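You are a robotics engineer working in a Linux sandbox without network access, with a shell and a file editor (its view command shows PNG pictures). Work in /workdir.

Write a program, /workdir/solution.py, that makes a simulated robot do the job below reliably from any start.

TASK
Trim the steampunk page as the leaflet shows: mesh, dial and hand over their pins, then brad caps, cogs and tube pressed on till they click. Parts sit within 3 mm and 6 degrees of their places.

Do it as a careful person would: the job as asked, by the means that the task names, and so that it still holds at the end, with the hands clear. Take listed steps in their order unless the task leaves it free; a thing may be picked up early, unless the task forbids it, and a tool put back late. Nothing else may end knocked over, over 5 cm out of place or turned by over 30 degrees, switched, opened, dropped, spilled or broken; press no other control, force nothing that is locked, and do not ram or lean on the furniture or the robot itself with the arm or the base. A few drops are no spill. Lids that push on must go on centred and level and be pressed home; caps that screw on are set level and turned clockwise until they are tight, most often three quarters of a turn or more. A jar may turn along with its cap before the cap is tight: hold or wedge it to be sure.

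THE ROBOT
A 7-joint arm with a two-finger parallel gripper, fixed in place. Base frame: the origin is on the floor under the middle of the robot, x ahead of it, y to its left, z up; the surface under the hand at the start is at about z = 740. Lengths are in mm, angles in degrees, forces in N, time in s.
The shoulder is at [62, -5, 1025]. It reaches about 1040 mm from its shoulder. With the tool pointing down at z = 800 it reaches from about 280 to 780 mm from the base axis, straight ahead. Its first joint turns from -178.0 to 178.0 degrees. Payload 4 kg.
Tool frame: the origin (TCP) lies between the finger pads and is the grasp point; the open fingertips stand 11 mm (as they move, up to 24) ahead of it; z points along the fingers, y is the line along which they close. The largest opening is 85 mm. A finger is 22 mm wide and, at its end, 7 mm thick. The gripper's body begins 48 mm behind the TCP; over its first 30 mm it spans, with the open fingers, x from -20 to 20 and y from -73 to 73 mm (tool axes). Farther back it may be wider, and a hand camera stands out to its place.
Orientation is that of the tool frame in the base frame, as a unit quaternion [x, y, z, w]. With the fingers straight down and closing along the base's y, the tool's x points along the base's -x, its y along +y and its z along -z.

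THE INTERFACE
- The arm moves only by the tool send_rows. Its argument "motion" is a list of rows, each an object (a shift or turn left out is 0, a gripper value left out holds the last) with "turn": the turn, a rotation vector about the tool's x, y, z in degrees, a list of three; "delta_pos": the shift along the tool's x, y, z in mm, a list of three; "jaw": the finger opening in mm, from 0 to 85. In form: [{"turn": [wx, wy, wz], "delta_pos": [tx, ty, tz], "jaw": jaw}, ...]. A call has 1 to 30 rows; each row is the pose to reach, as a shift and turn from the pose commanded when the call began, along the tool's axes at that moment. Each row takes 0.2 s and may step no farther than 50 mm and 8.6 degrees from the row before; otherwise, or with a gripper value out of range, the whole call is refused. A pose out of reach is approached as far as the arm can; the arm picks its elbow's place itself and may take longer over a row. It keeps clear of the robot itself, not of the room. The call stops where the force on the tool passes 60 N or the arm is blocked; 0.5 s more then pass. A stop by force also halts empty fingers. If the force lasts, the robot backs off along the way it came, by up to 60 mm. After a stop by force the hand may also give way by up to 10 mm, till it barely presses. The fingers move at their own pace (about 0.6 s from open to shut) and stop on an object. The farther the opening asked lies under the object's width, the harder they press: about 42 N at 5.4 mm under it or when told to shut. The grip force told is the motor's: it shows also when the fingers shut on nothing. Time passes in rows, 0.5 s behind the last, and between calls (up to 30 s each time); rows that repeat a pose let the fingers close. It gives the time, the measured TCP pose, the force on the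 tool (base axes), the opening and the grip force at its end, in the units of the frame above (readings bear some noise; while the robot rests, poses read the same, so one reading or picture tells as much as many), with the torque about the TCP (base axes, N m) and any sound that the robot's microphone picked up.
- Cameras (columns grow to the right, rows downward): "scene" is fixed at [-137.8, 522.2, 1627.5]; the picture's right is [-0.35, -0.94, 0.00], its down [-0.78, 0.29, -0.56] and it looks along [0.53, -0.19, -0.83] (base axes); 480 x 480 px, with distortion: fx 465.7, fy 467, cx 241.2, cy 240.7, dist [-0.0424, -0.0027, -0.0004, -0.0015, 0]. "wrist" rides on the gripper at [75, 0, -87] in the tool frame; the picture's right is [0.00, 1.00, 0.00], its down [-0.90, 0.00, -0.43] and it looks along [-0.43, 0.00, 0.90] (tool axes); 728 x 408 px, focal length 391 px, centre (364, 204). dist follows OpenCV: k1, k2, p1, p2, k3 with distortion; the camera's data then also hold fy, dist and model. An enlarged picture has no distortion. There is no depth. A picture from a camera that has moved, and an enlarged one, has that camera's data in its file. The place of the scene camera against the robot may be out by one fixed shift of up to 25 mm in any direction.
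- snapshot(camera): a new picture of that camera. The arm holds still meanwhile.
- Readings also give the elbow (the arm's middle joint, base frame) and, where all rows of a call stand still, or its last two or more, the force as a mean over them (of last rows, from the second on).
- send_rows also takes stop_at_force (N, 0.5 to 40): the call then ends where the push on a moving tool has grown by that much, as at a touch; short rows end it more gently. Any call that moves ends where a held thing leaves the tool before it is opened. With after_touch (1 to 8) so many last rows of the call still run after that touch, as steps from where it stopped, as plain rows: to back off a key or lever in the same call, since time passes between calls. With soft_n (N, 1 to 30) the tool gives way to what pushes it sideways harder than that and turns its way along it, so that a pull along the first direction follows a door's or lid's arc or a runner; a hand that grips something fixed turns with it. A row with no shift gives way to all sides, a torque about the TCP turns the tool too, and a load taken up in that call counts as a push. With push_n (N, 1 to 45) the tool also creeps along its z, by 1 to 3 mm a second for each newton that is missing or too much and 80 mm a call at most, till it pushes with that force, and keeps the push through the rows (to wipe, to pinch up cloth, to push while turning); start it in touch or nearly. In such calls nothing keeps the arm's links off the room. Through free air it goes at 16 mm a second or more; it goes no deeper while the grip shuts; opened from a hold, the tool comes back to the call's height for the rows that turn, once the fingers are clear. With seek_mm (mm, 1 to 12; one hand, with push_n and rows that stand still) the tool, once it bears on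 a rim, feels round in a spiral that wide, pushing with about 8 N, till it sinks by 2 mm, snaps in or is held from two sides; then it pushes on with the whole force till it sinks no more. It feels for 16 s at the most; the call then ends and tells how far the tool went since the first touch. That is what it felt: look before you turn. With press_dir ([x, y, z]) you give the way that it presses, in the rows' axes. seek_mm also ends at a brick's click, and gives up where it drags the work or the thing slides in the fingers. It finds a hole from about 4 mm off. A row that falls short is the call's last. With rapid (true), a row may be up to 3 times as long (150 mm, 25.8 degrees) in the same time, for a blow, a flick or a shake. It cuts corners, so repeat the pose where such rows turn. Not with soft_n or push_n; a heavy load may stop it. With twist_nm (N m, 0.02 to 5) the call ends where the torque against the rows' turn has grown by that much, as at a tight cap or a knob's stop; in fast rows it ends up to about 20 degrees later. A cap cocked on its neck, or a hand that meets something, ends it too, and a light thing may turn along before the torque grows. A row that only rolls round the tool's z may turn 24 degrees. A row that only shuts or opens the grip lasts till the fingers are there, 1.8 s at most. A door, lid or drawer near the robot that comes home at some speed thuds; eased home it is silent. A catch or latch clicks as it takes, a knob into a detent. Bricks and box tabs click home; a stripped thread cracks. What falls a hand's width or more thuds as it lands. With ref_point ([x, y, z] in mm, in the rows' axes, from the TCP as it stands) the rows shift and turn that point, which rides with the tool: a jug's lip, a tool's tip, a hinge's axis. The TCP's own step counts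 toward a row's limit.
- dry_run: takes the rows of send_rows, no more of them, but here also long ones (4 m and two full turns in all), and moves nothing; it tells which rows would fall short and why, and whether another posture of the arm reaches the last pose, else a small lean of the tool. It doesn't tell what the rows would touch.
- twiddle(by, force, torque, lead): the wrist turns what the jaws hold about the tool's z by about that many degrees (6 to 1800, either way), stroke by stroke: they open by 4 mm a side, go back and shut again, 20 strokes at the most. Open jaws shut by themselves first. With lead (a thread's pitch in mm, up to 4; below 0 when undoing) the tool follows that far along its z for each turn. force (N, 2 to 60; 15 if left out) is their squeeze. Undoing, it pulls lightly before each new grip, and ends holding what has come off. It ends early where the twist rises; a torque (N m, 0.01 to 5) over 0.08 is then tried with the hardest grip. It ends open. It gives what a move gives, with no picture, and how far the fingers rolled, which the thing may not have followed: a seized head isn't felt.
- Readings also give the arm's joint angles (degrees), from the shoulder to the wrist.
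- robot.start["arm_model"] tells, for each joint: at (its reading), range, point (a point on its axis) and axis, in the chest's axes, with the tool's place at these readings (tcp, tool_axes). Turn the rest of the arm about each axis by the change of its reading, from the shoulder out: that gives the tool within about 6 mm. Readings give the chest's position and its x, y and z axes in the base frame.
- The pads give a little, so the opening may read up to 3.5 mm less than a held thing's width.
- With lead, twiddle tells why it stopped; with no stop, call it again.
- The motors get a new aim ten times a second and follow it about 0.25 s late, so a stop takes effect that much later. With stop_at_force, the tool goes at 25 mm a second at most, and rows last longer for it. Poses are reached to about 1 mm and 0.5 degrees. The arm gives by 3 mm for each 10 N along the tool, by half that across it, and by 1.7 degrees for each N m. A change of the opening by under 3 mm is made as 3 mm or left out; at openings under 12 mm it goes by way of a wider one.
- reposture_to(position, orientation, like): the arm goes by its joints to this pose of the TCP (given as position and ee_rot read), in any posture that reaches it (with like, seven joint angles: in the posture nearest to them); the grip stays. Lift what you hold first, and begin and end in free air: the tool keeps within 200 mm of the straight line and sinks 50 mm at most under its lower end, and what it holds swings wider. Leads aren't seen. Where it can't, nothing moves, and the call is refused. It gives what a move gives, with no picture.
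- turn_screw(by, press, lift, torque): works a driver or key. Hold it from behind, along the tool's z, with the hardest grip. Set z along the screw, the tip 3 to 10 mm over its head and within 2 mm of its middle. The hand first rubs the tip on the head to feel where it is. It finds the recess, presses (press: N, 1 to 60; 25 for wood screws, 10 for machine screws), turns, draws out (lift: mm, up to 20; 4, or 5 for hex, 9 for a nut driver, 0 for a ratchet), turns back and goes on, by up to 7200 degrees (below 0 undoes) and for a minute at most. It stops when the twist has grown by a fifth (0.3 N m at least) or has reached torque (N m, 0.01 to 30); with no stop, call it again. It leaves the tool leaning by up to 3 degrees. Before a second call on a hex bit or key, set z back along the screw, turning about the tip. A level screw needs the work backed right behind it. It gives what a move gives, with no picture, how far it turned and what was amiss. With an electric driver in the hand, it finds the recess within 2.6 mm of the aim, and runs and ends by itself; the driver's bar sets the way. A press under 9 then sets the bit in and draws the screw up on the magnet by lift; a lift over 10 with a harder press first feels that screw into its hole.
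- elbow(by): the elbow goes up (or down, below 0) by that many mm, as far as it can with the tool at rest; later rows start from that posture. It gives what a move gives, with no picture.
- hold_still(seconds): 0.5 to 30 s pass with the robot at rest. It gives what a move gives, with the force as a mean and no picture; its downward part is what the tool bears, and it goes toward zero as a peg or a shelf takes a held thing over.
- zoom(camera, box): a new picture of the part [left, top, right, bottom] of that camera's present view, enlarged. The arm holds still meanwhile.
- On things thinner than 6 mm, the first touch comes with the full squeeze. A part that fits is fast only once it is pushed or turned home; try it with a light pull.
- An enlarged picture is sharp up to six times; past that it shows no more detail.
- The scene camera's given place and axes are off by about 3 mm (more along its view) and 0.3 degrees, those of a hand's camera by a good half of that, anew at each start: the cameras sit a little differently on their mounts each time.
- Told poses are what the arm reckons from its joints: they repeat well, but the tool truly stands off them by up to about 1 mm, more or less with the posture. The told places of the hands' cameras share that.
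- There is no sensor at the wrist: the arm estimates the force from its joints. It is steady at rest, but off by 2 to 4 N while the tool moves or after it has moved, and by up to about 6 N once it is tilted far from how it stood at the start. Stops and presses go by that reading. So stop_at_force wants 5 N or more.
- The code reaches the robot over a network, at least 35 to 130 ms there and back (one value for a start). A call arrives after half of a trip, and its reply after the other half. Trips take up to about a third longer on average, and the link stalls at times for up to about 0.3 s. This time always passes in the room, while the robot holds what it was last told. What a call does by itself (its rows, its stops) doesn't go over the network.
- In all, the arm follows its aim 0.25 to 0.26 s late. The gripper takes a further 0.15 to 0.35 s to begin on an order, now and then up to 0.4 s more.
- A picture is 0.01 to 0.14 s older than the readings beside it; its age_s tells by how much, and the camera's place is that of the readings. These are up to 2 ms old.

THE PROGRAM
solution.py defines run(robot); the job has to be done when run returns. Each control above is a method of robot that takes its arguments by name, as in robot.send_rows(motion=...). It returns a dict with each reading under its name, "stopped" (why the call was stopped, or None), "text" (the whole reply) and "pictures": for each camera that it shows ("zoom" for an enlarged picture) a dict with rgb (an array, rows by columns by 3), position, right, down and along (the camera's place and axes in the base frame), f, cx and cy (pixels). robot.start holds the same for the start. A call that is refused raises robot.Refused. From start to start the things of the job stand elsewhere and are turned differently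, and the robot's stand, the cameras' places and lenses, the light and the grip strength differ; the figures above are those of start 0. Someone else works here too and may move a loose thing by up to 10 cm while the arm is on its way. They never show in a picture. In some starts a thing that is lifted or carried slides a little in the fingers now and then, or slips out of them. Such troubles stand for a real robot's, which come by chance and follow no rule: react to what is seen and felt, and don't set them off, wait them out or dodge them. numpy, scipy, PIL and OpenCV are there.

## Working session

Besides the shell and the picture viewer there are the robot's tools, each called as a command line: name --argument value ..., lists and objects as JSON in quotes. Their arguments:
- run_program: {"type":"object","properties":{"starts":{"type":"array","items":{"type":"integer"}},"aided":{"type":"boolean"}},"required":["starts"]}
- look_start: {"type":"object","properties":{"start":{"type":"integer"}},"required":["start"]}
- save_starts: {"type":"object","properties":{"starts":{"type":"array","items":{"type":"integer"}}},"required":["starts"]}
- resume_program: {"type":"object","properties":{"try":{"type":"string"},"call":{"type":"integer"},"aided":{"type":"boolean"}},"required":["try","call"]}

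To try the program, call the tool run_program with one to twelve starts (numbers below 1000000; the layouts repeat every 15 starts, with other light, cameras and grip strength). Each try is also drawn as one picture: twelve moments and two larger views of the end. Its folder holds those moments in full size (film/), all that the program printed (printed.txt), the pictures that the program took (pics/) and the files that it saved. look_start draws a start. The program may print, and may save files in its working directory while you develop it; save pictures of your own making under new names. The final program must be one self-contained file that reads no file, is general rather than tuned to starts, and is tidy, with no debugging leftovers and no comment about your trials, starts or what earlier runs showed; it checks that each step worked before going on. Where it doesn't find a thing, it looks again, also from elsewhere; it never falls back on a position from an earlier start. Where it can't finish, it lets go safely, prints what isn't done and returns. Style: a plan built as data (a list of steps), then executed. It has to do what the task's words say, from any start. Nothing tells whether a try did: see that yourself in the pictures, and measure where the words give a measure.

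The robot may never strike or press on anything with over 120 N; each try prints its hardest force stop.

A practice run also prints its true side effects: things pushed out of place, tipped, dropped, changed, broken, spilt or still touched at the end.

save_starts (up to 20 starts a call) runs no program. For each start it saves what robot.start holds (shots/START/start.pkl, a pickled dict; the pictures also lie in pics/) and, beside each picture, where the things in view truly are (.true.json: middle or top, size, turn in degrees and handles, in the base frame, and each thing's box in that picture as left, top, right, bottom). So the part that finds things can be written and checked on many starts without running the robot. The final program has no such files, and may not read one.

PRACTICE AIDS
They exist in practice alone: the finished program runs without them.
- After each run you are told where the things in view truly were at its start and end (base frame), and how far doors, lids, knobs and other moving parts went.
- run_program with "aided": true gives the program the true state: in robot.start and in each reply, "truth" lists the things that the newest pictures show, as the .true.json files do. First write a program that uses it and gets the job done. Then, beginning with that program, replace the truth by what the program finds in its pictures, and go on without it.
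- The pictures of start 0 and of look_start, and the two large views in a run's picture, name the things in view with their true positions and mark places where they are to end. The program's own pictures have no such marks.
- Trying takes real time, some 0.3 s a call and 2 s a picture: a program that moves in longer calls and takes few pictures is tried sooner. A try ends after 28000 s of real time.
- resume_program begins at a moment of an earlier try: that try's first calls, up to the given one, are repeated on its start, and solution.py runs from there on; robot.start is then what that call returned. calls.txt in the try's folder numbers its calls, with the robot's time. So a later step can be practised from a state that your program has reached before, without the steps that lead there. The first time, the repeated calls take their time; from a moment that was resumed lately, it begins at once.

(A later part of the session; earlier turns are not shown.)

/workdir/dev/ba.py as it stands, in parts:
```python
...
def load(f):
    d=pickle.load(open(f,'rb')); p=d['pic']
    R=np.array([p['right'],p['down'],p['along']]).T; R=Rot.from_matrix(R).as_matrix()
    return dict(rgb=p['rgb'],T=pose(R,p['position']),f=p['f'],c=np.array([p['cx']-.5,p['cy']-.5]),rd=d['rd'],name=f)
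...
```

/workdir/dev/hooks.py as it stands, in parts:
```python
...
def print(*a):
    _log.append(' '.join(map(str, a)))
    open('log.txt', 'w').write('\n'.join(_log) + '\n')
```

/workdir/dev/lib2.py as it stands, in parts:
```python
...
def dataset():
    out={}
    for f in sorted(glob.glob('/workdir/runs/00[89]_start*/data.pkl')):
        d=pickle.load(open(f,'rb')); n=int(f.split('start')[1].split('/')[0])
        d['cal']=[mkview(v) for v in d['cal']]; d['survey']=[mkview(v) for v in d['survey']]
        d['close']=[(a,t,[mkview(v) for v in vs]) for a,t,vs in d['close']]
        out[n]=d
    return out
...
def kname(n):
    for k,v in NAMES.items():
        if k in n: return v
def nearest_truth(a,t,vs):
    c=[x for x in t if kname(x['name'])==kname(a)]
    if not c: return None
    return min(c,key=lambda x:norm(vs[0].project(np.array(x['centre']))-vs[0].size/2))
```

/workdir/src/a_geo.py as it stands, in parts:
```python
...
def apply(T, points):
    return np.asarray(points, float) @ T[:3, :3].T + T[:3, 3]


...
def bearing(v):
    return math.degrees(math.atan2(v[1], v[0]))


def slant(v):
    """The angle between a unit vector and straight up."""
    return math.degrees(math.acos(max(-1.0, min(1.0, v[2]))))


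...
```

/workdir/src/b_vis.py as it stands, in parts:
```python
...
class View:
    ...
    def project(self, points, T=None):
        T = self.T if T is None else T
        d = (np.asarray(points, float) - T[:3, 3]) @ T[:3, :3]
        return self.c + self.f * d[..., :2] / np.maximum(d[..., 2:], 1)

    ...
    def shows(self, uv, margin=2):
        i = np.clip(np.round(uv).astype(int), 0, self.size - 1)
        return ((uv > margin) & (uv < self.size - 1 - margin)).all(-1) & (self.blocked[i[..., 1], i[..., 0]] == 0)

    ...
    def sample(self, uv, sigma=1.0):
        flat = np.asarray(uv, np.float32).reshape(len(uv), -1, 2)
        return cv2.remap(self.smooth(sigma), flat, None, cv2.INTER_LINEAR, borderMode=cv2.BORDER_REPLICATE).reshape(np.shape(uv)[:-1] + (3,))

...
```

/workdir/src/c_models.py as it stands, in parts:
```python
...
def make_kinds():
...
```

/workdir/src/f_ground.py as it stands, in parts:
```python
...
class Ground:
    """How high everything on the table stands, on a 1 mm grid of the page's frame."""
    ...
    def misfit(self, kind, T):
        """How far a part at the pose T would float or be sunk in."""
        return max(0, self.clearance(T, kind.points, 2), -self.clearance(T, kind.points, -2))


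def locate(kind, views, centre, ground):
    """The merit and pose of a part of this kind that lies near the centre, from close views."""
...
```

```bash
cd /workdir; cat src/e_arm.py src/f_ground.py src/g_job.py
```

```text
def fingertip(width):
    """How far the fingertips stand ahead of the TCP at this opening."""
    return math.sqrt(57.5 ** 2 - (width / 2 - 5.5) ** 2) - 33.4


def finger_boxes(width, wider=0.0):
    """Pad, backing and link of both fingers as (low, high) corners in the tool frame."""
    y, z = width / 2, fingertip(width)
    right = [((-11, y, z - 38), (11, y + 7.5 + wider, z)), ((-9, y, z - 45), (9, y + 14 + wider, z - 9)),
             ((-18, y + 2, z - 62), (18, y + 34, z - 36))]
    return right + [((a[0], -b[1], a[2]), (b[0], -a[1], b[2])) for a, b in right]


BODY = np.vstack([skin(low, high, 20) for low, high in (
    ((-20, -73, -110), (20, 73, -48)), ((55, -16, -125), (105, 16, -80)), ((-62, -18, -130), (-30, 18, -85)),
    ((-48, -48, -300), (48, 48, -95)), ((40, -48, -175), (100, 48, -145)))])


def hand_points(width, opening=None):
    """Points on the hand, for fingers that move between the two openings."""
    boxes = finger_boxes(width, 0 if opening is None else (opening - width) / 2)
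    points = np.vstack([skin(low, high, (3.7, 6, 18)[k % 3]) for k, (low, high) in enumerate(boxes)])
    keep = (points[:, 2] > fingertip(width) - 16) | (np.abs(points[:, 0]) > 17)
    return np.vstack([points[keep], BODY])


class Arm:
    """The robot's controls in terms of poses in the base frame."""

    def __init__(self, robot):
        self.robot, self.kin = robot, Kinematics(robot.start)
        self.sounds = []
        self.note(robot.start)
        self.lens = View(robot.start['pictures']['wrist'])
        self.camera = inv(self.T) @ self.lens.told
        self.mount, self.wood = np.eye(4), self.lens.wood

    def note(self, reply):
        self.reply = reply
        self.T = pose(Rot.from_quat(reply['ee_rot']).as_matrix(), reply['position'])
        self.q = np.radians(reply['joint angles'])
        self.width = reply['gripper_width']
        return reply['stopped']

    def follow(self, path, jaw=None, **options):
        """Goes through the poses. Returns why it stopped, or None."""
        for first in range(0, len(path), 16):
            steps = [offset(self.T, T) for T in path[first:first + 16]]
            rows = [dict(delta_pos=x[:3].tolist(), turn=x[3:].tolist()) for x in steps]
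            if jaw is not None:
                rows = [dict(row, jaw=float(jaw)) for row in rows]
            if self.note(self.robot.send_rows(motion=rows, **options)):
                return self.reply['stopped']
            if self.misses(path[first + len(rows) - 1], 15):
                return None
        return None

    def line(self, goal, step=40, jaw=None, **options):
        x = offset(self.T, goal)
        n = max(1, math.ceil(norm(x[:3]) / step), math.ceil(norm(x[3:]) / 7))
        return self.follow([self.T @ nudge(x * k / n) for k in range(1, n + 1)] + [goal], jaw, **options)

    def jaws(self, width):
        self.follow([self.T] * 3, width)

    def misses(self, goal, mm):
        x = offset(self.T, goal)
        return max(norm(x[:3]), norm(x[3:])) > mm

    def reposture(self, goal, q):
        self.note(self.robot.reposture_to(position=goal[:3, 3].tolist(), like=np.degrees(q).tolist(),
                                          orientation=Rot.from_matrix(goal[:3, :3]).as_quat().tolist()))

    def snap(self, point=None, field=None):
        """A hand camera picture; with field, enlarged to that many mm of height round the point."""
        if field is None:
            pic = self.robot.snapshot(camera='wrist')['pictures']['wrist']
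        else:
            self.lens.T = self.T @ self.camera @ self.mount
            half = self.lens.size / 2 * np.clip(field * self.lens.scale(point) / self.lens.size[1], 1 / 6, 1)
            middle = np.clip(self.lens.project(point), half, self.lens.size - half)
            pic = self.robot.zoom(camera='wrist', box=np.r_[middle - half, middle + half].tolist())['pictures']['zoom']
        view = View(pic, self.mount, self.wood)
        view.tool, view.gap = self.T, self.width
        for low, high in finger_boxes(self.width):
            view.hide(apply(self.T, skin(np.subtract(low, 1), np.add(high, 1), 100)))
        return view


# ---------------------------------------------------------------- the table

TABLE, BOARD = -13.0, -4.0
CRUISE = 42.0
PINS = [(40, 62, 24), (40, 98, 12), (-50, 71, 10.2), (-50, -1, 10.2), (50, -70, 10.2), (16.4, -36.4, 10.2), (44.7, -16.6, 10.2)]
FIXTURES = ([(box(620, 290), BOARD), (box(187, 251), 0)]
            + [(box(9, 184, (x, 0)), 4) for x in (-98.5, 98.5)] + [(box(124, 9, (0, y)), 4) for y in (-130.5, 130.5)]
            + [(circle(2, (x, y)), z) for x, y, z in PINS] + [(box(6, 21, (x, -88)), 11.5) for x in (-65, -27)]
            + [(box(7, 4, (x, y)), 2) for x in (-277, -239) for y in (71, 90)]
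            + [(circle(2, at), 2) for at in ((167, 61), (252, 81))]
            + [(box(44, 80, (-165, 65)), 4)])


class Ground:
    """How high everything on the table stands, on a 1 mm grid of the page's frame."""
    LOW = np.array([-750, -500])

    def __init__(self, page, leaflet, things=()):
        self.frame = inv(page)
        self.z = np.full((1200, 1500), TABLE, np.float32)
        for outline, z in FIXTURES:
            self.add(outline, z)
        for thing in things:
            for outlines, z0, z1 in thing.kind.shape.slabs:
                p = apply(self.frame @ thing.T, np.vstack([np.c_[outlines[0], np.full(len(outlines[0]), z)] for z in (z0, z1)]))
                self.add(p[:, :2], p[:, 2].max())
        left, right = np.array(leaflet, float)
        back = unit(right - left)[::-1] * (-1, 1)
        for depth in range(0, 130, 2):
            self.add(np.array([left + depth * back, right + depth * back, right + 200 * back, left + 200 * back]), TABLE + 2.1 * (depth + 2))
        self.grown = {0: self.z}

    def add(self, outline, z):
        hull = cv2.convexHull(np.round(outline - self.LOW).astype(np.int32))
        x, y, w, h = cv2.boundingRect(hull)
        patch = self.z[max(y, 0):y + h, max(x, 0):x + w]
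        if patch.size:
            np.maximum(patch, cv2.fillConvexPoly(patch.copy(), hull - (max(x, 0), max(y, 0)), float(z)), out=patch)

    def clearance(self, T, points, margin=1):
        """How far the points stay above everything at the pose or poses T, with all things taken
        to be wider by margin (mm)."""
        if margin not in self.grown:
            disc = cv2.getStructuringElement(cv2.MORPH_ELLIPSE, (2 * abs(margin) + 1,) * 2)
            self.grown[margin] = (cv2.dilate if margin > 0 else cv2.erode)(self.z, disc)
        F = np.float32(self.frame @ T)
        x, y, z = np.moveaxis(F[..., :3, :3] @ np.float32(points.T) + F[..., :3, 3:], -2, 0)
        i, j = (np.clip(v - low + 0.5, 0, n - 1).astype(int) for v, low, n in zip((x, y), self.LOW, self.z.shape[::-1]))
        return (z - self.grown[margin][j, i]).min(-1)

    def misfit(self, kind, T):
        """How far a part at the pose T would float or be sunk in."""
        return max(0, self.clearance(T, kind.points, 2), -self.clearance(T, kind.points, -2))


def locate(kind, views, centre, ground):
    """The merit and pose of a part of this kind that lies near the centre, from close views."""
    shape, found = kind.shape, []
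    for doubt, rest, lean in [(0, kind.rest, 0), (0.03, kind.rest, kind.lean)] + [(0.08, R, 25) for R in kind.tumbled]:
        for score, T in search(shape, views, centre, kind.attitudes(rest, lean), 10, 0.7)[:3]:
            T = fit(shape, views, T, 1.6)
            if kind.twins:
                T = fit(shape, views, max((T @ S for S in kind.twins), key=lambda T: agreement(shape, views, T)), 1.0)
            options = [T]
            level = pose(kind.upright(T[:3, :3]), T[:3, 3])
            if not kind.lies and norm(offset(level, T)[3:]) < math.degrees(0.9 / shape.radius):
                level = shift(z=-ground.clearance(level, kind.points, -2)) @ level
                options.append(fit(shape, views, level, 1.6, spread=(3, 3, 0.02, 0.02, 0.02, 10)))
            for T, bonus in zip(options, (0, 0.06)):
                found.append((merit(shape, views, T) + bonus - doubt - 0.06 * min(4, max(0, ground.misfit(kind, T) - 1)), T))
    return max(found, key=lambda f: f[0])


class Survey:
    """Several views joined to one picture of the table from above, 1 mm to the pixel."""
    LOW, HIGH = np.array([-600, -207]), np.array([600, 330])

    def __init__(self, views, page):
        self.views, self.page = views, page
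        x, y = np.meshgrid(*(np.arange(a, b) for a, b in zip(self.LOW, self.HIGH)))
        self.x, self.y = x, y
        grid = apply(page, np.stack([x, y, np.full(x.shape, BOARD)], -1))
        self.maps = {name: np.zeros(x.shape, np.float32) for name in ('busy', 'red', 'teal', 'grey', 'dark')}
        self.inside, self.source = np.zeros(x.shape, np.float32), np.zeros(x.shape, int)
        for k, view in enumerate(views):
            uv = view.project(grid)
            rgb, inside = view.sample(uv), cv2.distanceTransform(view.shows(uv).astype(np.uint8), cv2.DIST_L2, 3)
            gx, gy = np.gradient(np.log(rgb / view.wood + 0.08), axis=(0, 1))
            xx, yy, xy = (cv2.GaussianBlur(f.sum(-1), (0, 0), 3) for f in (gx * gx, gy * gy, gx * gy))
            better = inside > np.maximum(self.inside, 3)
            for name, layer in self.maps.items():
                layer[better] = ((xx + yy) / 2 - np.hypot((xx - yy) / 2, xy) > 7e-4 if name == 'busy' else view.tint(rgb, name))[better]
            self.inside[better], self.source[better] = inside[better], k

    def covers(self, point):
        i = np.round(apply(inv(self.page), point)[:2] - self.LOW).astype(int)
        return (i >= 0).all() and (i < self.HIGH - self.LOW).all() and self.inside[i[1], i[0]] > 25

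    def blank(self, outline):
        hull = cv2.convexHull(np.round(outline - self.LOW).astype(np.int32))
        for layer in self.maps.values():
            cv2.fillConvexPoly(layer, hull, 0)

    def explain(self, thing):
        """Takes a thing that is known out of the maps."""
        i = np.clip(np.round(apply(inv(self.page), thing.middle)[:2] - self.LOW).astype(int), 0, self.HIGH - self.LOW - 1)
        view = self.views[self.source[i[1], i[0]]]
        seen = view.cast(view.project(apply(thing.T, thing.kind.points)), self.page[2, 3] + BOARD)
        self.blank(apply(inv(self.page), seen)[:, :2])

    def leaflet(self):
        """The two ends of the leaflet's foot, or None if it is not in the picture."""
        pale = (self.maps['grey'] > 0.3) & (self.maps['teal'] < 0.3) & (self.y > 140)
        labels, n = ndimage.label(pale)
        spans = [(s[1].stop - s[1].start, k + 1) for k, s in enumerate(ndimage.find_objects(labels))]
        mask = np.isin(labels, [k for span, k in spans if span > 70])
        columns = np.flatnonzero(mask.any(0))
        if not len(columns):
            return None
        foot = np.c_[columns, mask[:, columns].argmax(0)] + self.LOW
        lines = [(np.abs(d - at) < 2, angle, at) for angle in np.arange(-35, 35, 0.5)
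                 for d in [foot @ polar(1, angle + 90)] for at in np.percentile(d, (3, 15, 30))]
        on, angle, at = max(lines, key=lambda line: line[0].sum())
        along = foot[on] @ polar(1, angle)
        unseen = max(0, 420 - np.ptp(along))
        ends = along.min() - 8 - unseen * (angle < 4), along.max() + 8 + unseen * (angle > -4)
        return [polar(s, angle) + polar(at - 1, angle + 90) for s in ends]

    def seek(self, kind, ground):
        """Scores and poses of what may be parts of this kind; best first."""
        name, radius, full = kind.sign
        disc = cv2.getStructuringElement(cv2.MORPH_ELLIPSE, (2 * radius + 1,) * 2).astype(np.float32)
        share = cv2.filter2D(self.maps[name], -1, disc / disc.sum())
        if name == 'grey':
            share *= cv2.blur(self.maps['busy'], (13, 13)) > 0.5
        share = cv2.GaussianBlur(share, (0, 0), radius / 5)
        flat = [R for rest in [kind.rest, *kind.tumbled] for R in kind.attitudes(rest, 0, 2.4)]
        found = []
        while share.max() > 0.9 * full and len(found) < 200:
            j, i = np.unravel_index(share.argmax(), share.shape)
            cv2.circle(share, (int(i), int(j)), 11, 0, -1)
            spot = apply(self.page, (*(self.LOW + (i, j)), BOARD))
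            view = self.views[self.source[j, i]]
            height = -ground.clearance(shift(*spot), skin((-6, -6, 0), (6, 6, 0), 6), -2) + (kind.rest @ kind.shape.middle)[2] + 7 * kind.lies
            centre = view.cast(view.project(spot), spot[2] + height)
            found.append(search(kind.shape, [view], centre, flat, 10, 1.0)[0] + (view,))
        found.sort(key=lambda f: -f[0])
        tilted = kind.attitudes(kind.rest, kind.lean, 3.0)
        for k, (score, T, view) in enumerate(found[:6]):
            if score < 0.45:
                other, U = search(kind.shape, [view], apply(T, kind.shape.middle), tilted, 8, 1.0)[0]
                if other - 0.03 > score:
                    found[k] = other - 0.03, U, view
        apart = []
        for score, T, view in sorted(found, key=lambda f: -f[0]):
            if all(norm(apply(T, kind.shape.middle) - apply(U, kind.shape.middle)) > 1.3 * kind.shape.radius for _, U in apart):
                apart.append((score, T))
        return apart


class Job:
    def __init__(self, robot):
        self.robot, self.arm = robot, Arm(robot)
        self.kin = self.arm.kin
        self.print = page_shape()
        self.page = None
        self.things = []
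        self.load = np.zeros((0, 3))

    def ground(self, without=None):
        return Ground(self.page, [(t.kind.shape, t.T) for t in self.things if t is not without])

    def above(self, T, width):
        """The pose straight over T at which the fingers and their load pass over everything."""
        points = np.vstack([hand_points(width), self.load])
        return shift(z=max(0, self.page[2, 3] + CRUISE - apply(T, points)[:, 2].min())) @ T

    def travel(self, goal, jaw=None):
        """Takes the hand through free air to the goal."""
        arm, q = self.arm, self.kin.posture(goal)
        if q is None:
            raise Trouble('out of reach')
        raised = self.above(arm.T, arm.width)
        if arm.misses(raised, 5):
            arm.line(raised)
        ground, points = self.ground(), np.vstack([hand_points(max(arm.width, jaw or 0)), self.load])
        start, end = arm.T[:3, 3], goal[:3, 3]
        turns = Rot.from_matrix([self.kin.forward(arm.q + s * (q - arm.q))[0][:3, :3] for s in np.linspace(0, 1, 13)])
        sweep = np.degrees((turns[:-1].inv() * turns[1:]).magnitude()).max() * 12
        for detour in (0, 40, 80, 140):
            bulge = detour * unit(apply(self.page, (0, -60, 200)) - (start + end) / 2)
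            n = math.ceil(max(1, sweep / 7, (norm(end - start) + 3.2 * detour) / 42))
            path = np.array([pose(self.kin.forward(arm.q + s * (q - arm.q))[0][:3, :3], start + s * (end - start) + bulge * math.sin(math.pi * s))
                             for s in np.arange(1, n) / n] + [goal] * 2)
            over, behind = ground.clearance(path, points)
            ends = ground.clearance(np.array([arm.T, goal]), points)
            if over.min() > min(8, ends[0].min() - 1) and behind.min() > min(15, ends[1].min() - 1):
                break
        stopped = arm.follow(list(path), jaw)
        print('travel', n, detour, offset(goal, arm.T).round(1), np.degrees(arm.q - q).round(), stopped)  #DEV
        if not stopped and (arm.misses(goal, 3) or abs(arm.q[2] - q[2]) > math.radians(40)):
            arm.reposture(goal, q)
            print('   reposture', offset(goal, arm.T).round(1), np.degrees(arm.q - q).round())  #DEV
        if arm.misses(goal, 3):
            raise Trouble('the hand did not get there')

    def stances(self, point, distance, sides=(0,), yaws=None, tilt=0):
        """Tool poses of one orientation from which the hand camera sees the point, one for each
        of the angles off to its side."""
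        ground, points = self.ground(), hand_points(85)
        outward = bearing(point)
        now = bearing(-self.arm.T[:3, 0])
        best = None
        for lean in (0, 15, -15, 30):
            for rank, yaw in enumerate(outward + np.arange(60, 301, 30) if yaws is None else yaws):
                R = turn('z', outward) @ turn('y', -lean) @ down(yaw - outward, tilt)
                rays = [R @ self.arm.camera[:3, :3] @ unit(np.array([math.tan(math.radians(s)), -0.2, 1])) for s in sides]
                poses = [pose(R, point - distance * ray - R @ self.arm.camera[:3, 3]) for ray in rays]
                over, behind = ground.clearance(np.array(poses), points)
                postures = [self.kin.posture(T) for T in poses]
                if over.min() > 12 and behind.min() > 10 and all(q is not None for q in postures):
                    cost = max(map(self.kin.strain, postures)) + abs(lean) / 15 + abs((yaw - now + 180) % 360 - 180) / 120
                    if best is None or cost < best[0]:
                        best = cost, poses
            if best is not None and best[0] < 1 + abs(lean) / 15:
                break
        if best is None:
            raise Trouble('no place to look from')
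        return sorted(best[1], key=lambda T: norm(T[:3, 3] - self.arm.T[:3, 3]))

    def look(self, point, distance, field=None, **how):
        views = []
        for T in self.stances(point, distance, **how):
            self.travel(T, 85)
            views.append(self.arm.snap(point, field))
        return views

    def calibrate(self):
        """Finds the page's exact pose and how the hand camera sits on its mount."""
        views, back = [], bearing(self.page[:3, 3]) + 180
        for yaw, tilt, distance in ((-110, -25, 200), (-70, 25, 190), (0, -5, 220), (70, 25, 190), (110, -25, 200)):
            views += self.look(self.page[:3, 3], distance, yaws=[back + yaw, back + 0.7 * yaw], tilt=tilt)
        found = []
        for v in views:
            points, target, normal, weight = v.match(self.print, fit(self.print, [v], self.page, 4, spread=(5, 5, 3, .5, .5, 2)), 2)
            found.append((v, *(a[weight > 0.3] for a in (points, target, normal))))

        def misses(x):
            out = [x[:6] / (2, 2, 2, .2, .2, .2), x[9:11] / 0.05, x[12:] / 0.15]
            for (v, points, target, normal), stray in zip(found, x[12:].reshape(-1, 3)):
                uv = v.project(apply(self.page @ nudge(x[6:12]), points) + stray, v.told @ nudge(x[:6]))
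                out.append(((uv - target) * normal).sum(1))
            return np.concatenate(out)

        x = least_squares(misses, np.zeros(12 + 3 * len(views)), loss='soft_l1').x
        self.arm.mount, self.page = nudge(x[:6]), self.page @ nudge(x[6:12])
        print('calibrated', x[:6].round(2), self.page[:3, 3].round(2), Rot.from_matrix(self.page[:3, :3]).as_euler('xyz', degrees=True).round(2), x[12:].round(2), [len(f[1]) for f in found])  #DEV
        return views
```

```bash
cd /workdir; cat build.py dev/hooks.py dev/collect.py dev/lib2.py dev/t12.py dev/t7.py
```

```text
import glob,sys,re
src=''.join(open(f).read() for f in sorted(glob.glob('/workdir/src/*.py')))
if sys.argv[1:]==['final']:
    src=''.join(l for l in src.splitlines(True) if '#DEV' not in l).rstrip()+'\n'
else:
    src+=open('/workdir/dev/hooks.py').read()
    for f in sys.argv[1:]: src+='\n\n'+open(f'/workdir/dev/{f}.py').read()
open('/workdir/solution.py','w').write(src)
compile(src,'solution.py','exec')


import pickle, time, traceback
np.set_printoptions(suppress=True, precision=2, linewidth=200)
class Tape:
    def __init__(s, robot):
        s.robot, s.start, s.Refused, s.log = robot, robot.start, robot.Refused, []
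        s.truth = {}
        s.see(robot.start)
    def see(s, r):
        if r.get('truth'): s.last_truth = r['truth']
    def __getattr__(s, name):
        def call(**kw):
            try:
                r = getattr(s.robot, name)(**kw)
            except s.Refused as e:
                s.log.append((name, kw, 'refused: %s' % e)); print('REFUSED', name, e); raise
            s.log.append((name, kw, r)); s.see(r)
            return r
        return call
    def save(s):
        def pack(r):
            if isinstance(r, dict) and r.get('pictures'):
                r = dict(r, pictures={k: dict(p, rgb=cv2.imencode('.png', p['rgb'])[1]) for k, p in r['pictures'].items()})
            return r
        pickle.dump((pack(s.start), [(n, k, pack(r)) for n, k, r in s.log]), open('tape.pkl', 'wb'))
import builtins
_log = []
def print(*a):
    _log.append(' '.join(map(str, a)))
    open('log.txt', 'w').write('\n'.join(_log) + '\n')
def run(robot):
    robot = Tape(robot)
    try:
        job = Job(robot); arm = job.arm
        st = robot.start
        tr = {}
        def take(lst):
            for t in lst or []:
                k = t['name']
                if 'brad' in k:
                    near = [n for n in tr if 'brad' in n and norm(np.subtract(tr[n]['centre'], t['centre'])) < 12]
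                    k = near[0] if near else k + str(len(tr))
                tr[k] = t
        take(st['truth'])
        m = tr['stiffened mesh patch']
        M = pose(turn('z', m['yaw']), m['centre']); job.page = M @ shift(165, -65, 753 - m['centre'][2])
        out = dict(cal=job.calibrate())
        out['page'], out['mount'] = job.page, arm.mount
        yaw = bearing(job.page[:3, 0]); out['survey'] = []
        xs = [-340, -170, 0, 170, 340]
        if (inv(job.page) @ arm.T)[0, 3] > 0: xs = xs[::-1]
        for x in xs:
            v = job.look(apply(job.page, (x, 0, 0)), 390, 255, yaws=[yaw, yaw + 180], tilt=-10)[0]
            v.truth = robot.last_truth; take(v.truth); out['survey'].append(v)
        out['close'] = []
        names = [n for n in tr if any(w in n for w in ('patch', 'dial', 'watch hand', 'brad', 'cog', 'tube'))]
        for n in sorted(names, key=lambda n: apply(inv(job.page), tr[n]['centre'])[0] * np.sign(xs[0])):
            field = 130 if 'patch' in n else 110 if 'dial' in n else 85 if 'large' in n or 'tube' in n else 60
            try:
                vs = job.look(np.array(tr[n]['centre']) + np.random.randn(3) * 2, 180, field, sides=(-24, 24))
                out['close'].append((n, robot.last_truth, vs))
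            except Trouble as e: print(n, e)
        def d(v): return {k: x for k, x in v.__dict__.items() if k != 'blurs'}
        out['cal'] = [d(v) for v in out['cal']]; out['survey'] = [d(v) for v in out['survey']]
        out['close'] = [(n, t, [d(v) for v in vs]) for n, t, vs in out['close']]
        pickle.dump(out, open('data.pkl', 'wb'))
        print('t', arm.reply['t'], len(robot.log))
    except Exception:
        traceback.print_exc(); print(traceback.format_exc())
import glob,sys,os,json,pickle,time
exec(''.join(open(f).read() for f in sorted(glob.glob('/workdir/src/*.py'))))
np.set_printoptions(suppress=True,precision=2,linewidth=190)
_s=open('/workdir/dev/lib.py').read()
exec(_s[_s.index('def loadv'):])
def mkview(d):
    v=View.__new__(View); v.__dict__.update(d); v.blurs={}; return v
def truth(s):
    d=json.load(open(f'/workdir/shots/{s}/pics/000_scene.true.json'))
    return d if isinstance(d,list) else d['things'] if 'things' in d else d[list(d)[0]]
def truepage(L):
    m=[t for t in L if 'patch' in t['name']][0]
    return pose(turn('z', m['yaw']), m['centre']) @ shift(165, -65, 753 - m['centre'][2])
class Fake:
    class Refused(Exception): pass
    def __init__(s,n):
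        s.start=pickle.load(open(f'/workdir/shots/{n}/start.pkl','rb')); s.k=Kinematics(s.start); s.q=s.k.q0.copy(); s.T=s.k.tool.copy(); s.w=85; s.t=0
    def rep(s): return dict(stopped=None,text='',t=s.t,position=s.T[:3,3].copy(),ee_rot=Rot.from_matrix(s.T[:3,:3]).as_quat(),gripper_width=s.w,**{'joint angles':np.degrees(s.q)})
    def send_rows(s,motion,**kw):
        T0=s.T; prev=np.eye(4); assert len(motion)<=30
        for r in motion:
            N=nudge(np.r_[r['delta_pos'],r['turn']]); x=offset(prev,N); prev=N
            assert norm(x[:3])<=50 and norm(x[3:])<=8.6,x
            q=s.k.solve(T0@N,s.q,margin=0,tidy=.3); s.w=r.get('jaw',s.w); s.t+=.2
            if q is None: print('   SHORT'); break
            s.q,s.T=q,T0@N
        return s.rep()
    def reposture_to(s,position,orientation,like):
        s.q=np.radians(like); s.T=pose(Rot.from_quat(orientation).as_matrix(),position); return s.rep()
    def snapshot(s,camera): return dict(pictures=s.start['pictures'])
    def zoom(s,camera,box): return dict(pictures=dict(zoom=s.start['pictures'][camera]))
def dataset():
    out={}
    for f in sorted(glob.glob('/workdir/runs/00[89]_start*/data.pkl')):
        d=pickle.load(open(f,'rb')); n=int(f.split('start')[1].split('/')[0])
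        d['cal']=[mkview(v) for v in d['cal']]; d['survey']=[mkview(v) for v in d['survey']]
        d['close']=[(a,t,[mkview(v) for v in vs]) for a,t,vs in d['close']]
        out[n]=d
    return out
def ortho(v,page,x0,x1,y0,y1,res=1.,z=-4):
    X,Y=np.meshgrid(np.arange(x0,x1,res),np.arange(y1,y0,-res))
    uv=v.project(apply(page,np.stack([X,Y,X*0+z],-1)))
    return v.sample(uv,.5),v.shows(uv)
NAMES={'patch':'mesh','dial':'dial','watch hand':'hand','brad':'cap','large':'large cog','middle':'middle cog','small':'small cog','tube':'tube'}
def kname(n):
    for k,v in NAMES.items():
        if k in n: return v
def nearest_truth(a,t,vs):
    c=[x for x in t if kname(x['name'])==kname(a)]
    if not c: return None
    return min(c,key=lambda x:norm(vs[0].project(np.array(x['centre']))-vs[0].size/2))
exec(open('/workdir/dev/lib2.py').read())
D=dataset(); K=make_kinds()
def wood(d):
    P=apply(d['page'],np.c_[np.random.uniform(110,300,800)*np.random.choice([-1,1],800),np.random.uniform(-140,140,800),np.full(800,-4)])
    return np.median(np.vstack([v.sample(uv)[v.shows(uv)] for v in d['survey'] for uv in [v.project(P)]]),0)
for n in list(D)[int(sys.argv[1])::2]:
    d=D[n]; w=wood(d)
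    for v in d['survey']: v.wood=w
    t0=time.time(); S=Survey(d['survey'],d['page']); L=S.leaflet(); g=Ground(d['page'],L or [(-330,240),(330,240)])
    tr=[t for v in d['survey'] for t in v.truth]; lf=[t for t in tr+truth(n%15) if 'leaflet' in t['name']]
    print('==',n,w,None if L is None else np.ravel(L).round(), (apply(inv(d['page']),lf[0]['centre']).round(),round(lf[0]['yaw']-bearing(d['page'][:3,0]))) if lf else '')
    S.blank(box(191,255))
    if L is not None:
        b=unit(L[1]-L[0])[::-1]*(-1,1); S.blank(np.array([L[0],L[1],L[1]+300*b,L[0]+300*b]))
    out=''
    for k in K.values():
        f=S.seek(k,g); c=[np.array(t['centre']) for t in tr if kname(t['name'])==k.name]
        out+=' | '+k.name[:5]+' '+' '.join('%.2f%s'%(s,'(%.0f)'%e if e<12 else 'x') for s,T in f[:k.count+2] for e in [min([norm(apply(T,k.shape.middle)-x) for x in c]+[99])])
        for s,T in f[:k.count]: S.explain(Thing(k,T))
    print(out,'%.0fs'%(time.time()-t0))
exec(open('/workdir/dev/lib2.py').read())
D=dataset(); K=make_kinds(); rng=np.random.default_rng(1)
for k in K.values(): print(k.name,round(k.shape.radius,1),len(k.attitudes(k.rest,0)),len(k.attitudes(k.rest,k.lean)),[len(k.attitudes(r,20)) for r in k.tumbled])
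res={}
for n,d in D.items():
    for i,(a,t,vs) in enumerate(d['close']):
        k=K[kname(a)]
        if sys.argv[1:] and k.name.split()[0] not in sys.argv[1:]: continue
        tr=nearest_truth(a,t,vs)
        if tr is None: continue
        c=np.array(tr['centre'])+rng.uniform(-4,4,3)
        ch=[Chart(v,c,k.shape.radius,9,.7) for v in vs]
        out=''; t0=time.time(); allf=[]
        for att in [k.attitudes(k.rest,0),k.attitudes(k.rest,k.lean) if k.name!='mesh' and (tr['tilt']>0 or n<12) else []]+[k.attitudes(r,20) for r in k.tumbled]:
            if not att: continue
            f=search(k.shape,ch,att)
            c=[(agreement(k.shape,vs,T),T) for T in (fit(k.shape,vs,T,1.6) for s,T in f[:3])]
            ag,T=max(c,key=lambda x:x[0]); allf.append((ag,T))
            out+=' | %.2f %.2f tilt%3.0f'%(f[0][0],ag,slant((T[:3,:3]@k.rest.T)[:,2]) if k.name!='tube' else abs(90-slant(T[:3,2])))
        ag,T=max(allf,key=lambda x:x[0]); res[n,i]=T
        print(k.name,n,'true',tr['tilt'],apply(T,k.shape.middle)-tr['centre'],'%4.0f'%((bearing(T[:3,2 if k.name=='tube' else 0])-tr['yaw']+180)%360-180),out,'%.1fs'%(time.time()-t0))
pickle.dump(res,open('dev/res_%s.pkl'%'_'.join(sys.argv[1:]),'wb'))
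```

View /workdir/start0/pics/000_scene.png

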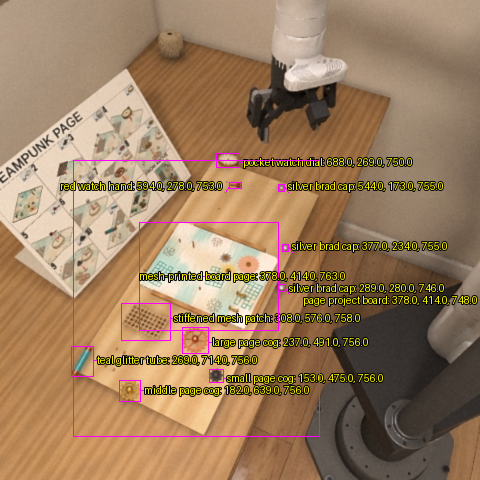

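```bash
cd /workdir; ls pics | head -80; ls runs | head -60; sed -n '/def loadv/,$p' dev/lib.py; python -c "
import json
for t in json.load(open('shots/0/pics/000_scene.true.json')): print(t)" 2>&1 | cut -c1-260
```

```text
all_scene.png
leaf.png
m0.png
m1.png
m2.png
m3.png
m4.png
m5.png
page_ortho.png
002_start1
003_start10
004_start10
005_start3
007_start11
008_start11
008_start14
008_start5
008_start9
009_start15
009_start16
009_start17
009_start18
009_start19
009_start21
009_start22
009_start23
009_start25
009_start27
009_start28
def loadv(f,mount=np.eye(4)):
    d=pickle.load(open(f,'rb')); v=View(d['pic'],mount); v.rd=d['rd']; v.truth=d.get('truth'); v.name=f
    return v
def overlay(v,items,k=2,crop=None):
    im=cv2.resize(v.rgb,None,fx=k,fy=k,interpolation=cv2.INTER_CUBIC)
    for (s,T),col in zip(items,[(0,255,0),(0,0,255),(255,0,255)]*20):
        p,uv,n=v.outline(s,T)
        for u,m in zip((uv+.5)*k-.5,n):
            t=m[::-1]*(1,-1)*1.5
            cv2.line(im,tuple(np.round((u-t)*16).astype(int)),tuple(np.round((u+t)*16).astype(int)),col,1,cv2.LINE_AA,4)
    if crop is not None:
        c=((v.project(crop[0])+.5)*k).astype(int); h=crop[1]
        im=cv2.copyMakeBorder(im,2000,2000,2000,2000,0)[np.clip(c[1],-500,2000)+2000-h:,np.clip(c[0],-500,2500)+2000-h:][:2*h,:2*h].copy()
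    return im
def mont(ims,cols,out,scale=1):
    ims=list(ims)
    while len(ims)%cols: ims.append(ims[0]*0)
    m=np.vstack([np.hstack(ims[i:i+cols]) for i in range(0,len(ims),cols)])
    if scale!=1: m=cv2.resize(m,None,fx=scale,fy=scale,interpolation=cv2.INTER_AREA if scale<1 else cv2.INTER_CUBIC)
    cv2.imwrite('/workdir/pics/'+out,m[...,::-1])
def calib(views,T,PAGE):
    found=[]
    for v in views:
        Tv=fit(PAGE,[v],T,4,spread=(5,5,3,.5,.5,2))
        p,t,n,w=v.match(PAGE,Tv,2); k=w>.3
        found.append((v,p[k],t[k],n[k]))
    def res(x):
        r=[x[:6]/(2,2,2,.2,.2,.2),x[9:11]/.05,x[12:]/.15]
        for i,(v,p,t,n) in enumerate(found):
            r.append(((v.project(apply(T@nudge(x[6:12]),p)+x[12+3*i:15+3*i],v.told@nudge(x[:6]))-t)*n).sum(1)/1.)
        return np.concatenate(r)
    s=least_squares(res,np.zeros(12+3*len(views)),loss='soft_l1')
    return s.x[:6],T@nudge(s.x[6:12]),s.x[12:].reshape(-1,3),np.median(abs(s.fun))
def edgescore(s,views,T,sig=1.2):
    tot=0;n=0
    for v in views:
        m,uv,nn=v.outline(s,T)
        if not len(uv): continue
        d=(v.sample(uv+.7*nn,sig)-v.sample(uv-.7*nn,sig))/1.4
        g=np.linalg.norm(d,axis=-1)*(d.sum(-1)*m[:,6]<=0)
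        tot+=np.sqrt(g+.5).sum(); n+=len(g)
    return tot/max(n,1)
def tune(fn,par,sets,steps=(.4,.2,.1,.05),spread=(2,2,2,.2,.2,2)):
    par=dict(par); sets=[list(x) for x in sets]
    for st in steps:
        for rep in range(2):
            s=fn(**par)
            for x in sets: x[1]=fit(s,x[0],x[1],.6,spread=spread)
            f=lambda s:sum(edgescore(s,v,T,1.0+st*4) for v,T in sets)
            for k in par:
                c=[(f(fn(**{**par,k:par[k]+d*st})),d) for d in (-2,-1,0,1,2)]
                par[k]=round(par[k]+max(c)[1]*st,3)
    return par,[x[1] for x in sets]
def desc(T): return f"{T[:3,3]} {Rot.from_matrix(T[:3,:3]).as_euler('xyz',degrees=True)}"
time_s
things
```

View /workdir/pics/leaf.png

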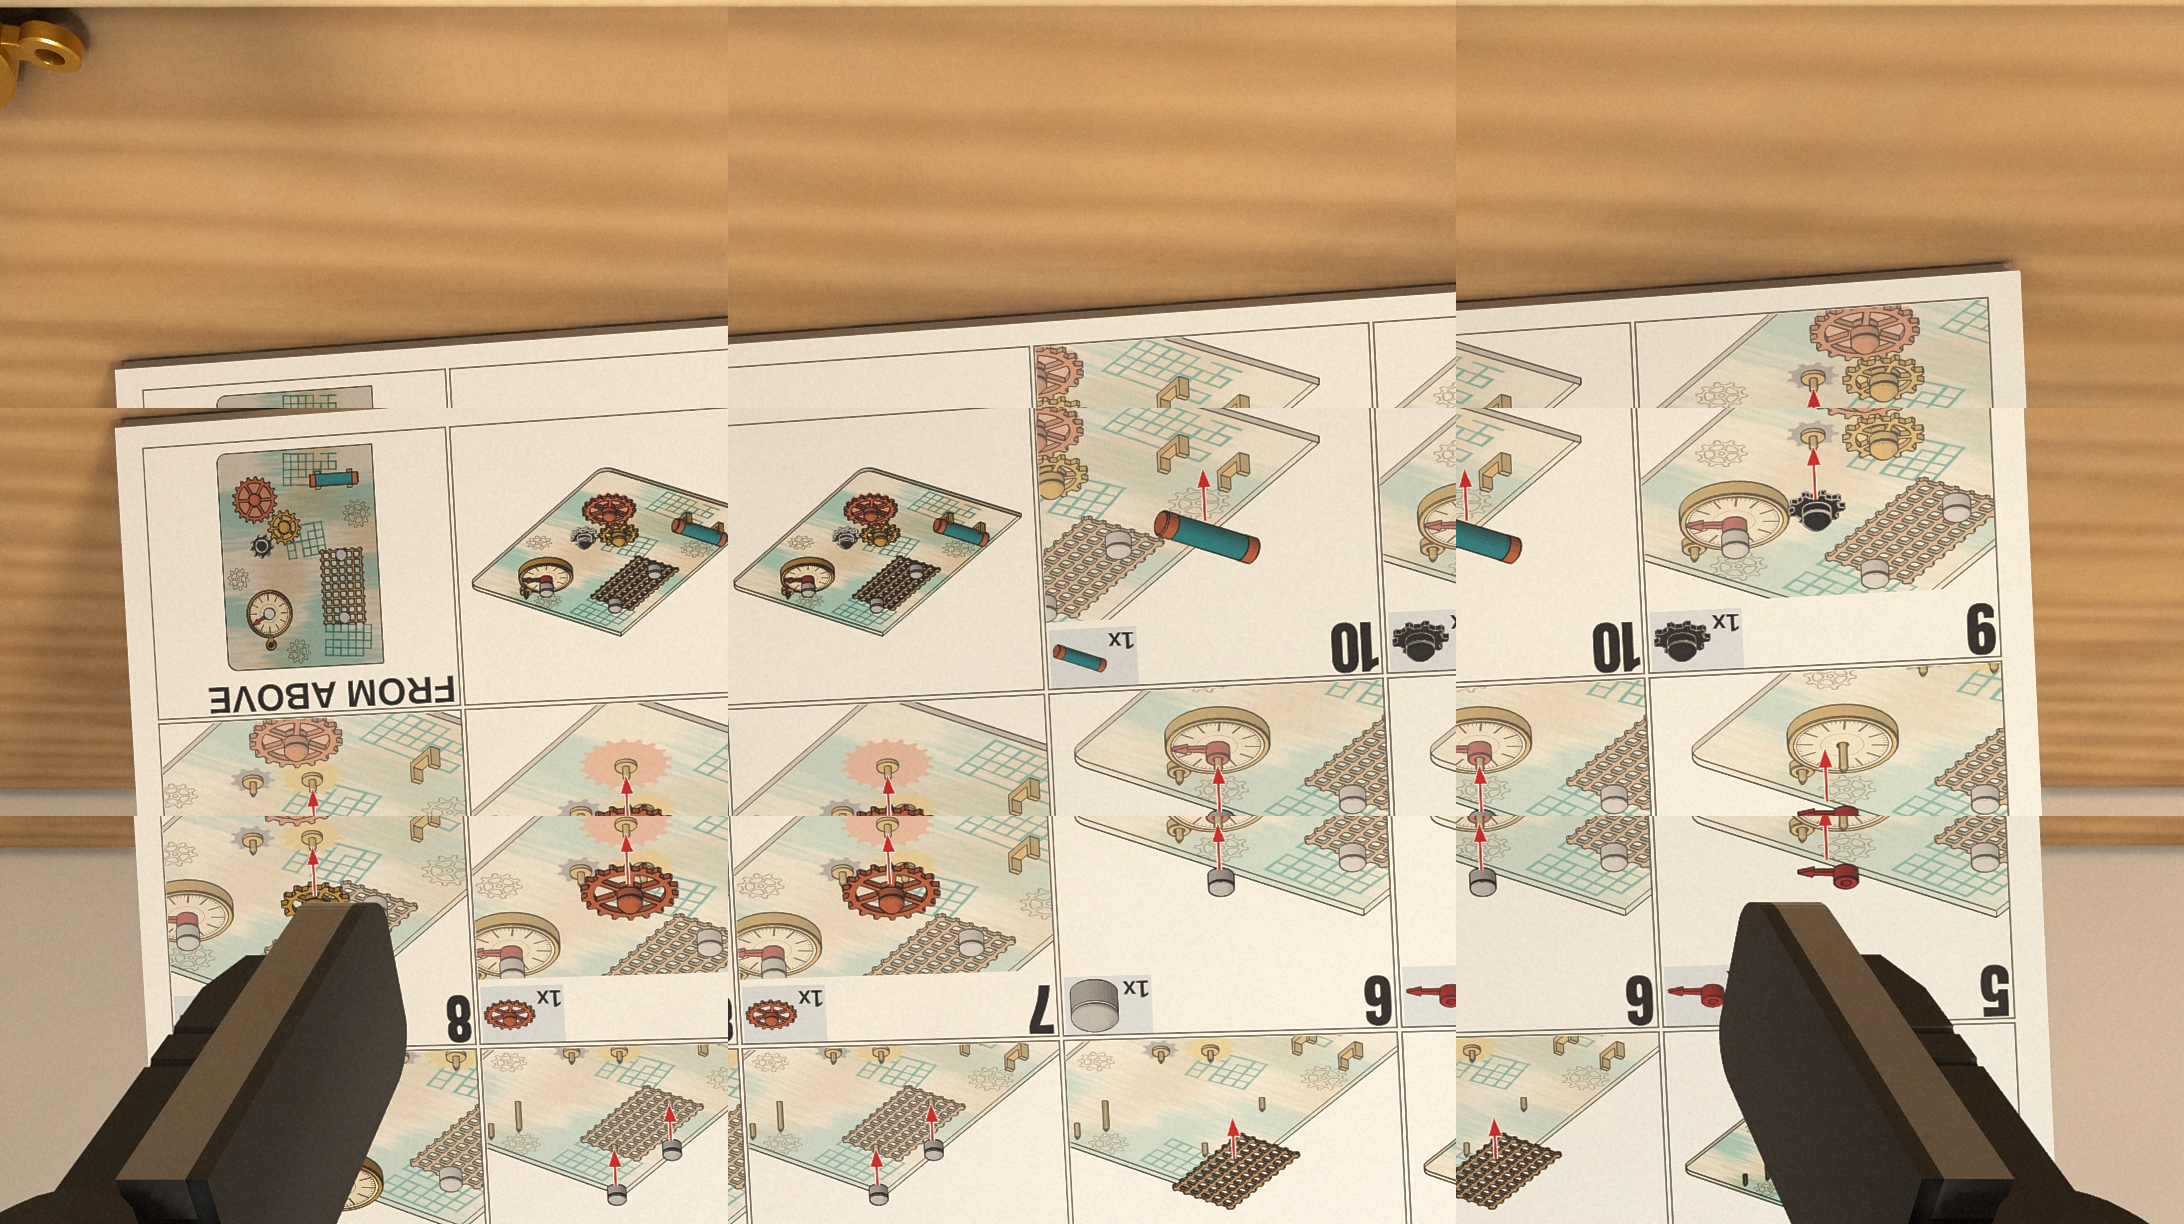

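```bash
cd /workdir; cat > dev/t13.py <<'E'
exec(open('/workdir/dev/lib2.py').read())
D=dataset(); K=make_kinds(); rng=np.random.default_rng(int(sys.argv[2]) if sys.argv[2:] else 1)
def wood(d):
    P=apply(d['page'],np.c_[np.random.uniform(110,300,800)*np.random.choice([-1,1],800),np.random.uniform(-140,140,800),np.full(800,-4)])
    return np.median(np.vstack([v.sample(uv)[v.shows(uv)] for v in d['survey'] for uv in [v.project(P)]]),0)
res={}
for n in list(D)[int(sys.argv[1])::2]:
    d=D[n]; w=wood(d); g=Ground(d['page'],[(-330,240),(330,240)])
    for i,(a,t,vs) in enumerate(d['close']):
        for v in vs: v.wood=w
        k=K[kname(a)]
        tr=nearest_truth(a,t,vs)
        if tr is None: continue
        c=np.array(tr['centre'])+rng.uniform(-4,4,3); t0=time.time()
        m,T=locate(k,vs,c,g); res[n,i]=T
        e=apply(T,k.shape.middle)-tr['centre']; tilt=slant(T[:3,2]) if k.name!='tube' else abs(90-slant(T[:3,2]))
        dy=(bearing(T[:3,2 if k.name=='tube' else 0])-tr['yaw']+180)%360-180
        per=180 if k.name=='tube' else k.period
        dy=(dy+per/2)%per-per/2 if per else 0
        print('%-10s %2d m %.2f tilt %3.0f/%3.0f'%(k.name,n,m,tilt,tr['tilt']),e.round(1),'%4.0f'%dy,'misfit %.1f'%g.misfit(k,T),'%.1fs'%(time.time()-t0))
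pickle.dump(res,open('dev/res_%s.pkl'%sys.argv[1],'wb'))
E
(python dev/t13.py 0 > /tmp/a0 2>&1 & python dev/t13.py 1 > /tmp/a1 2>&1; wait); cat /tmp/a0 /tmp/a1 | sort -k1,1 -s | cut -c1-90
```

```text
Still running in the background as job /tmp/bash_jobs.1000/3b6ab69d48e3 (pid 2335).
```

```bash
cd /workdir; ps aux | grep t13 | head; wc -l /tmp/a0 /tmp/a1; cat /tmp/a0 | head -20; uptime
```

```text
agent     2492  1.9  0.0   4320   360 ?        S    06:14   0:00 grep t13
0 /tmp/a0
0 /tmp/a1
0 total
 06:14:51 up  1:16,  0 users,  load average: 5.13, 4.79, 3.45
```

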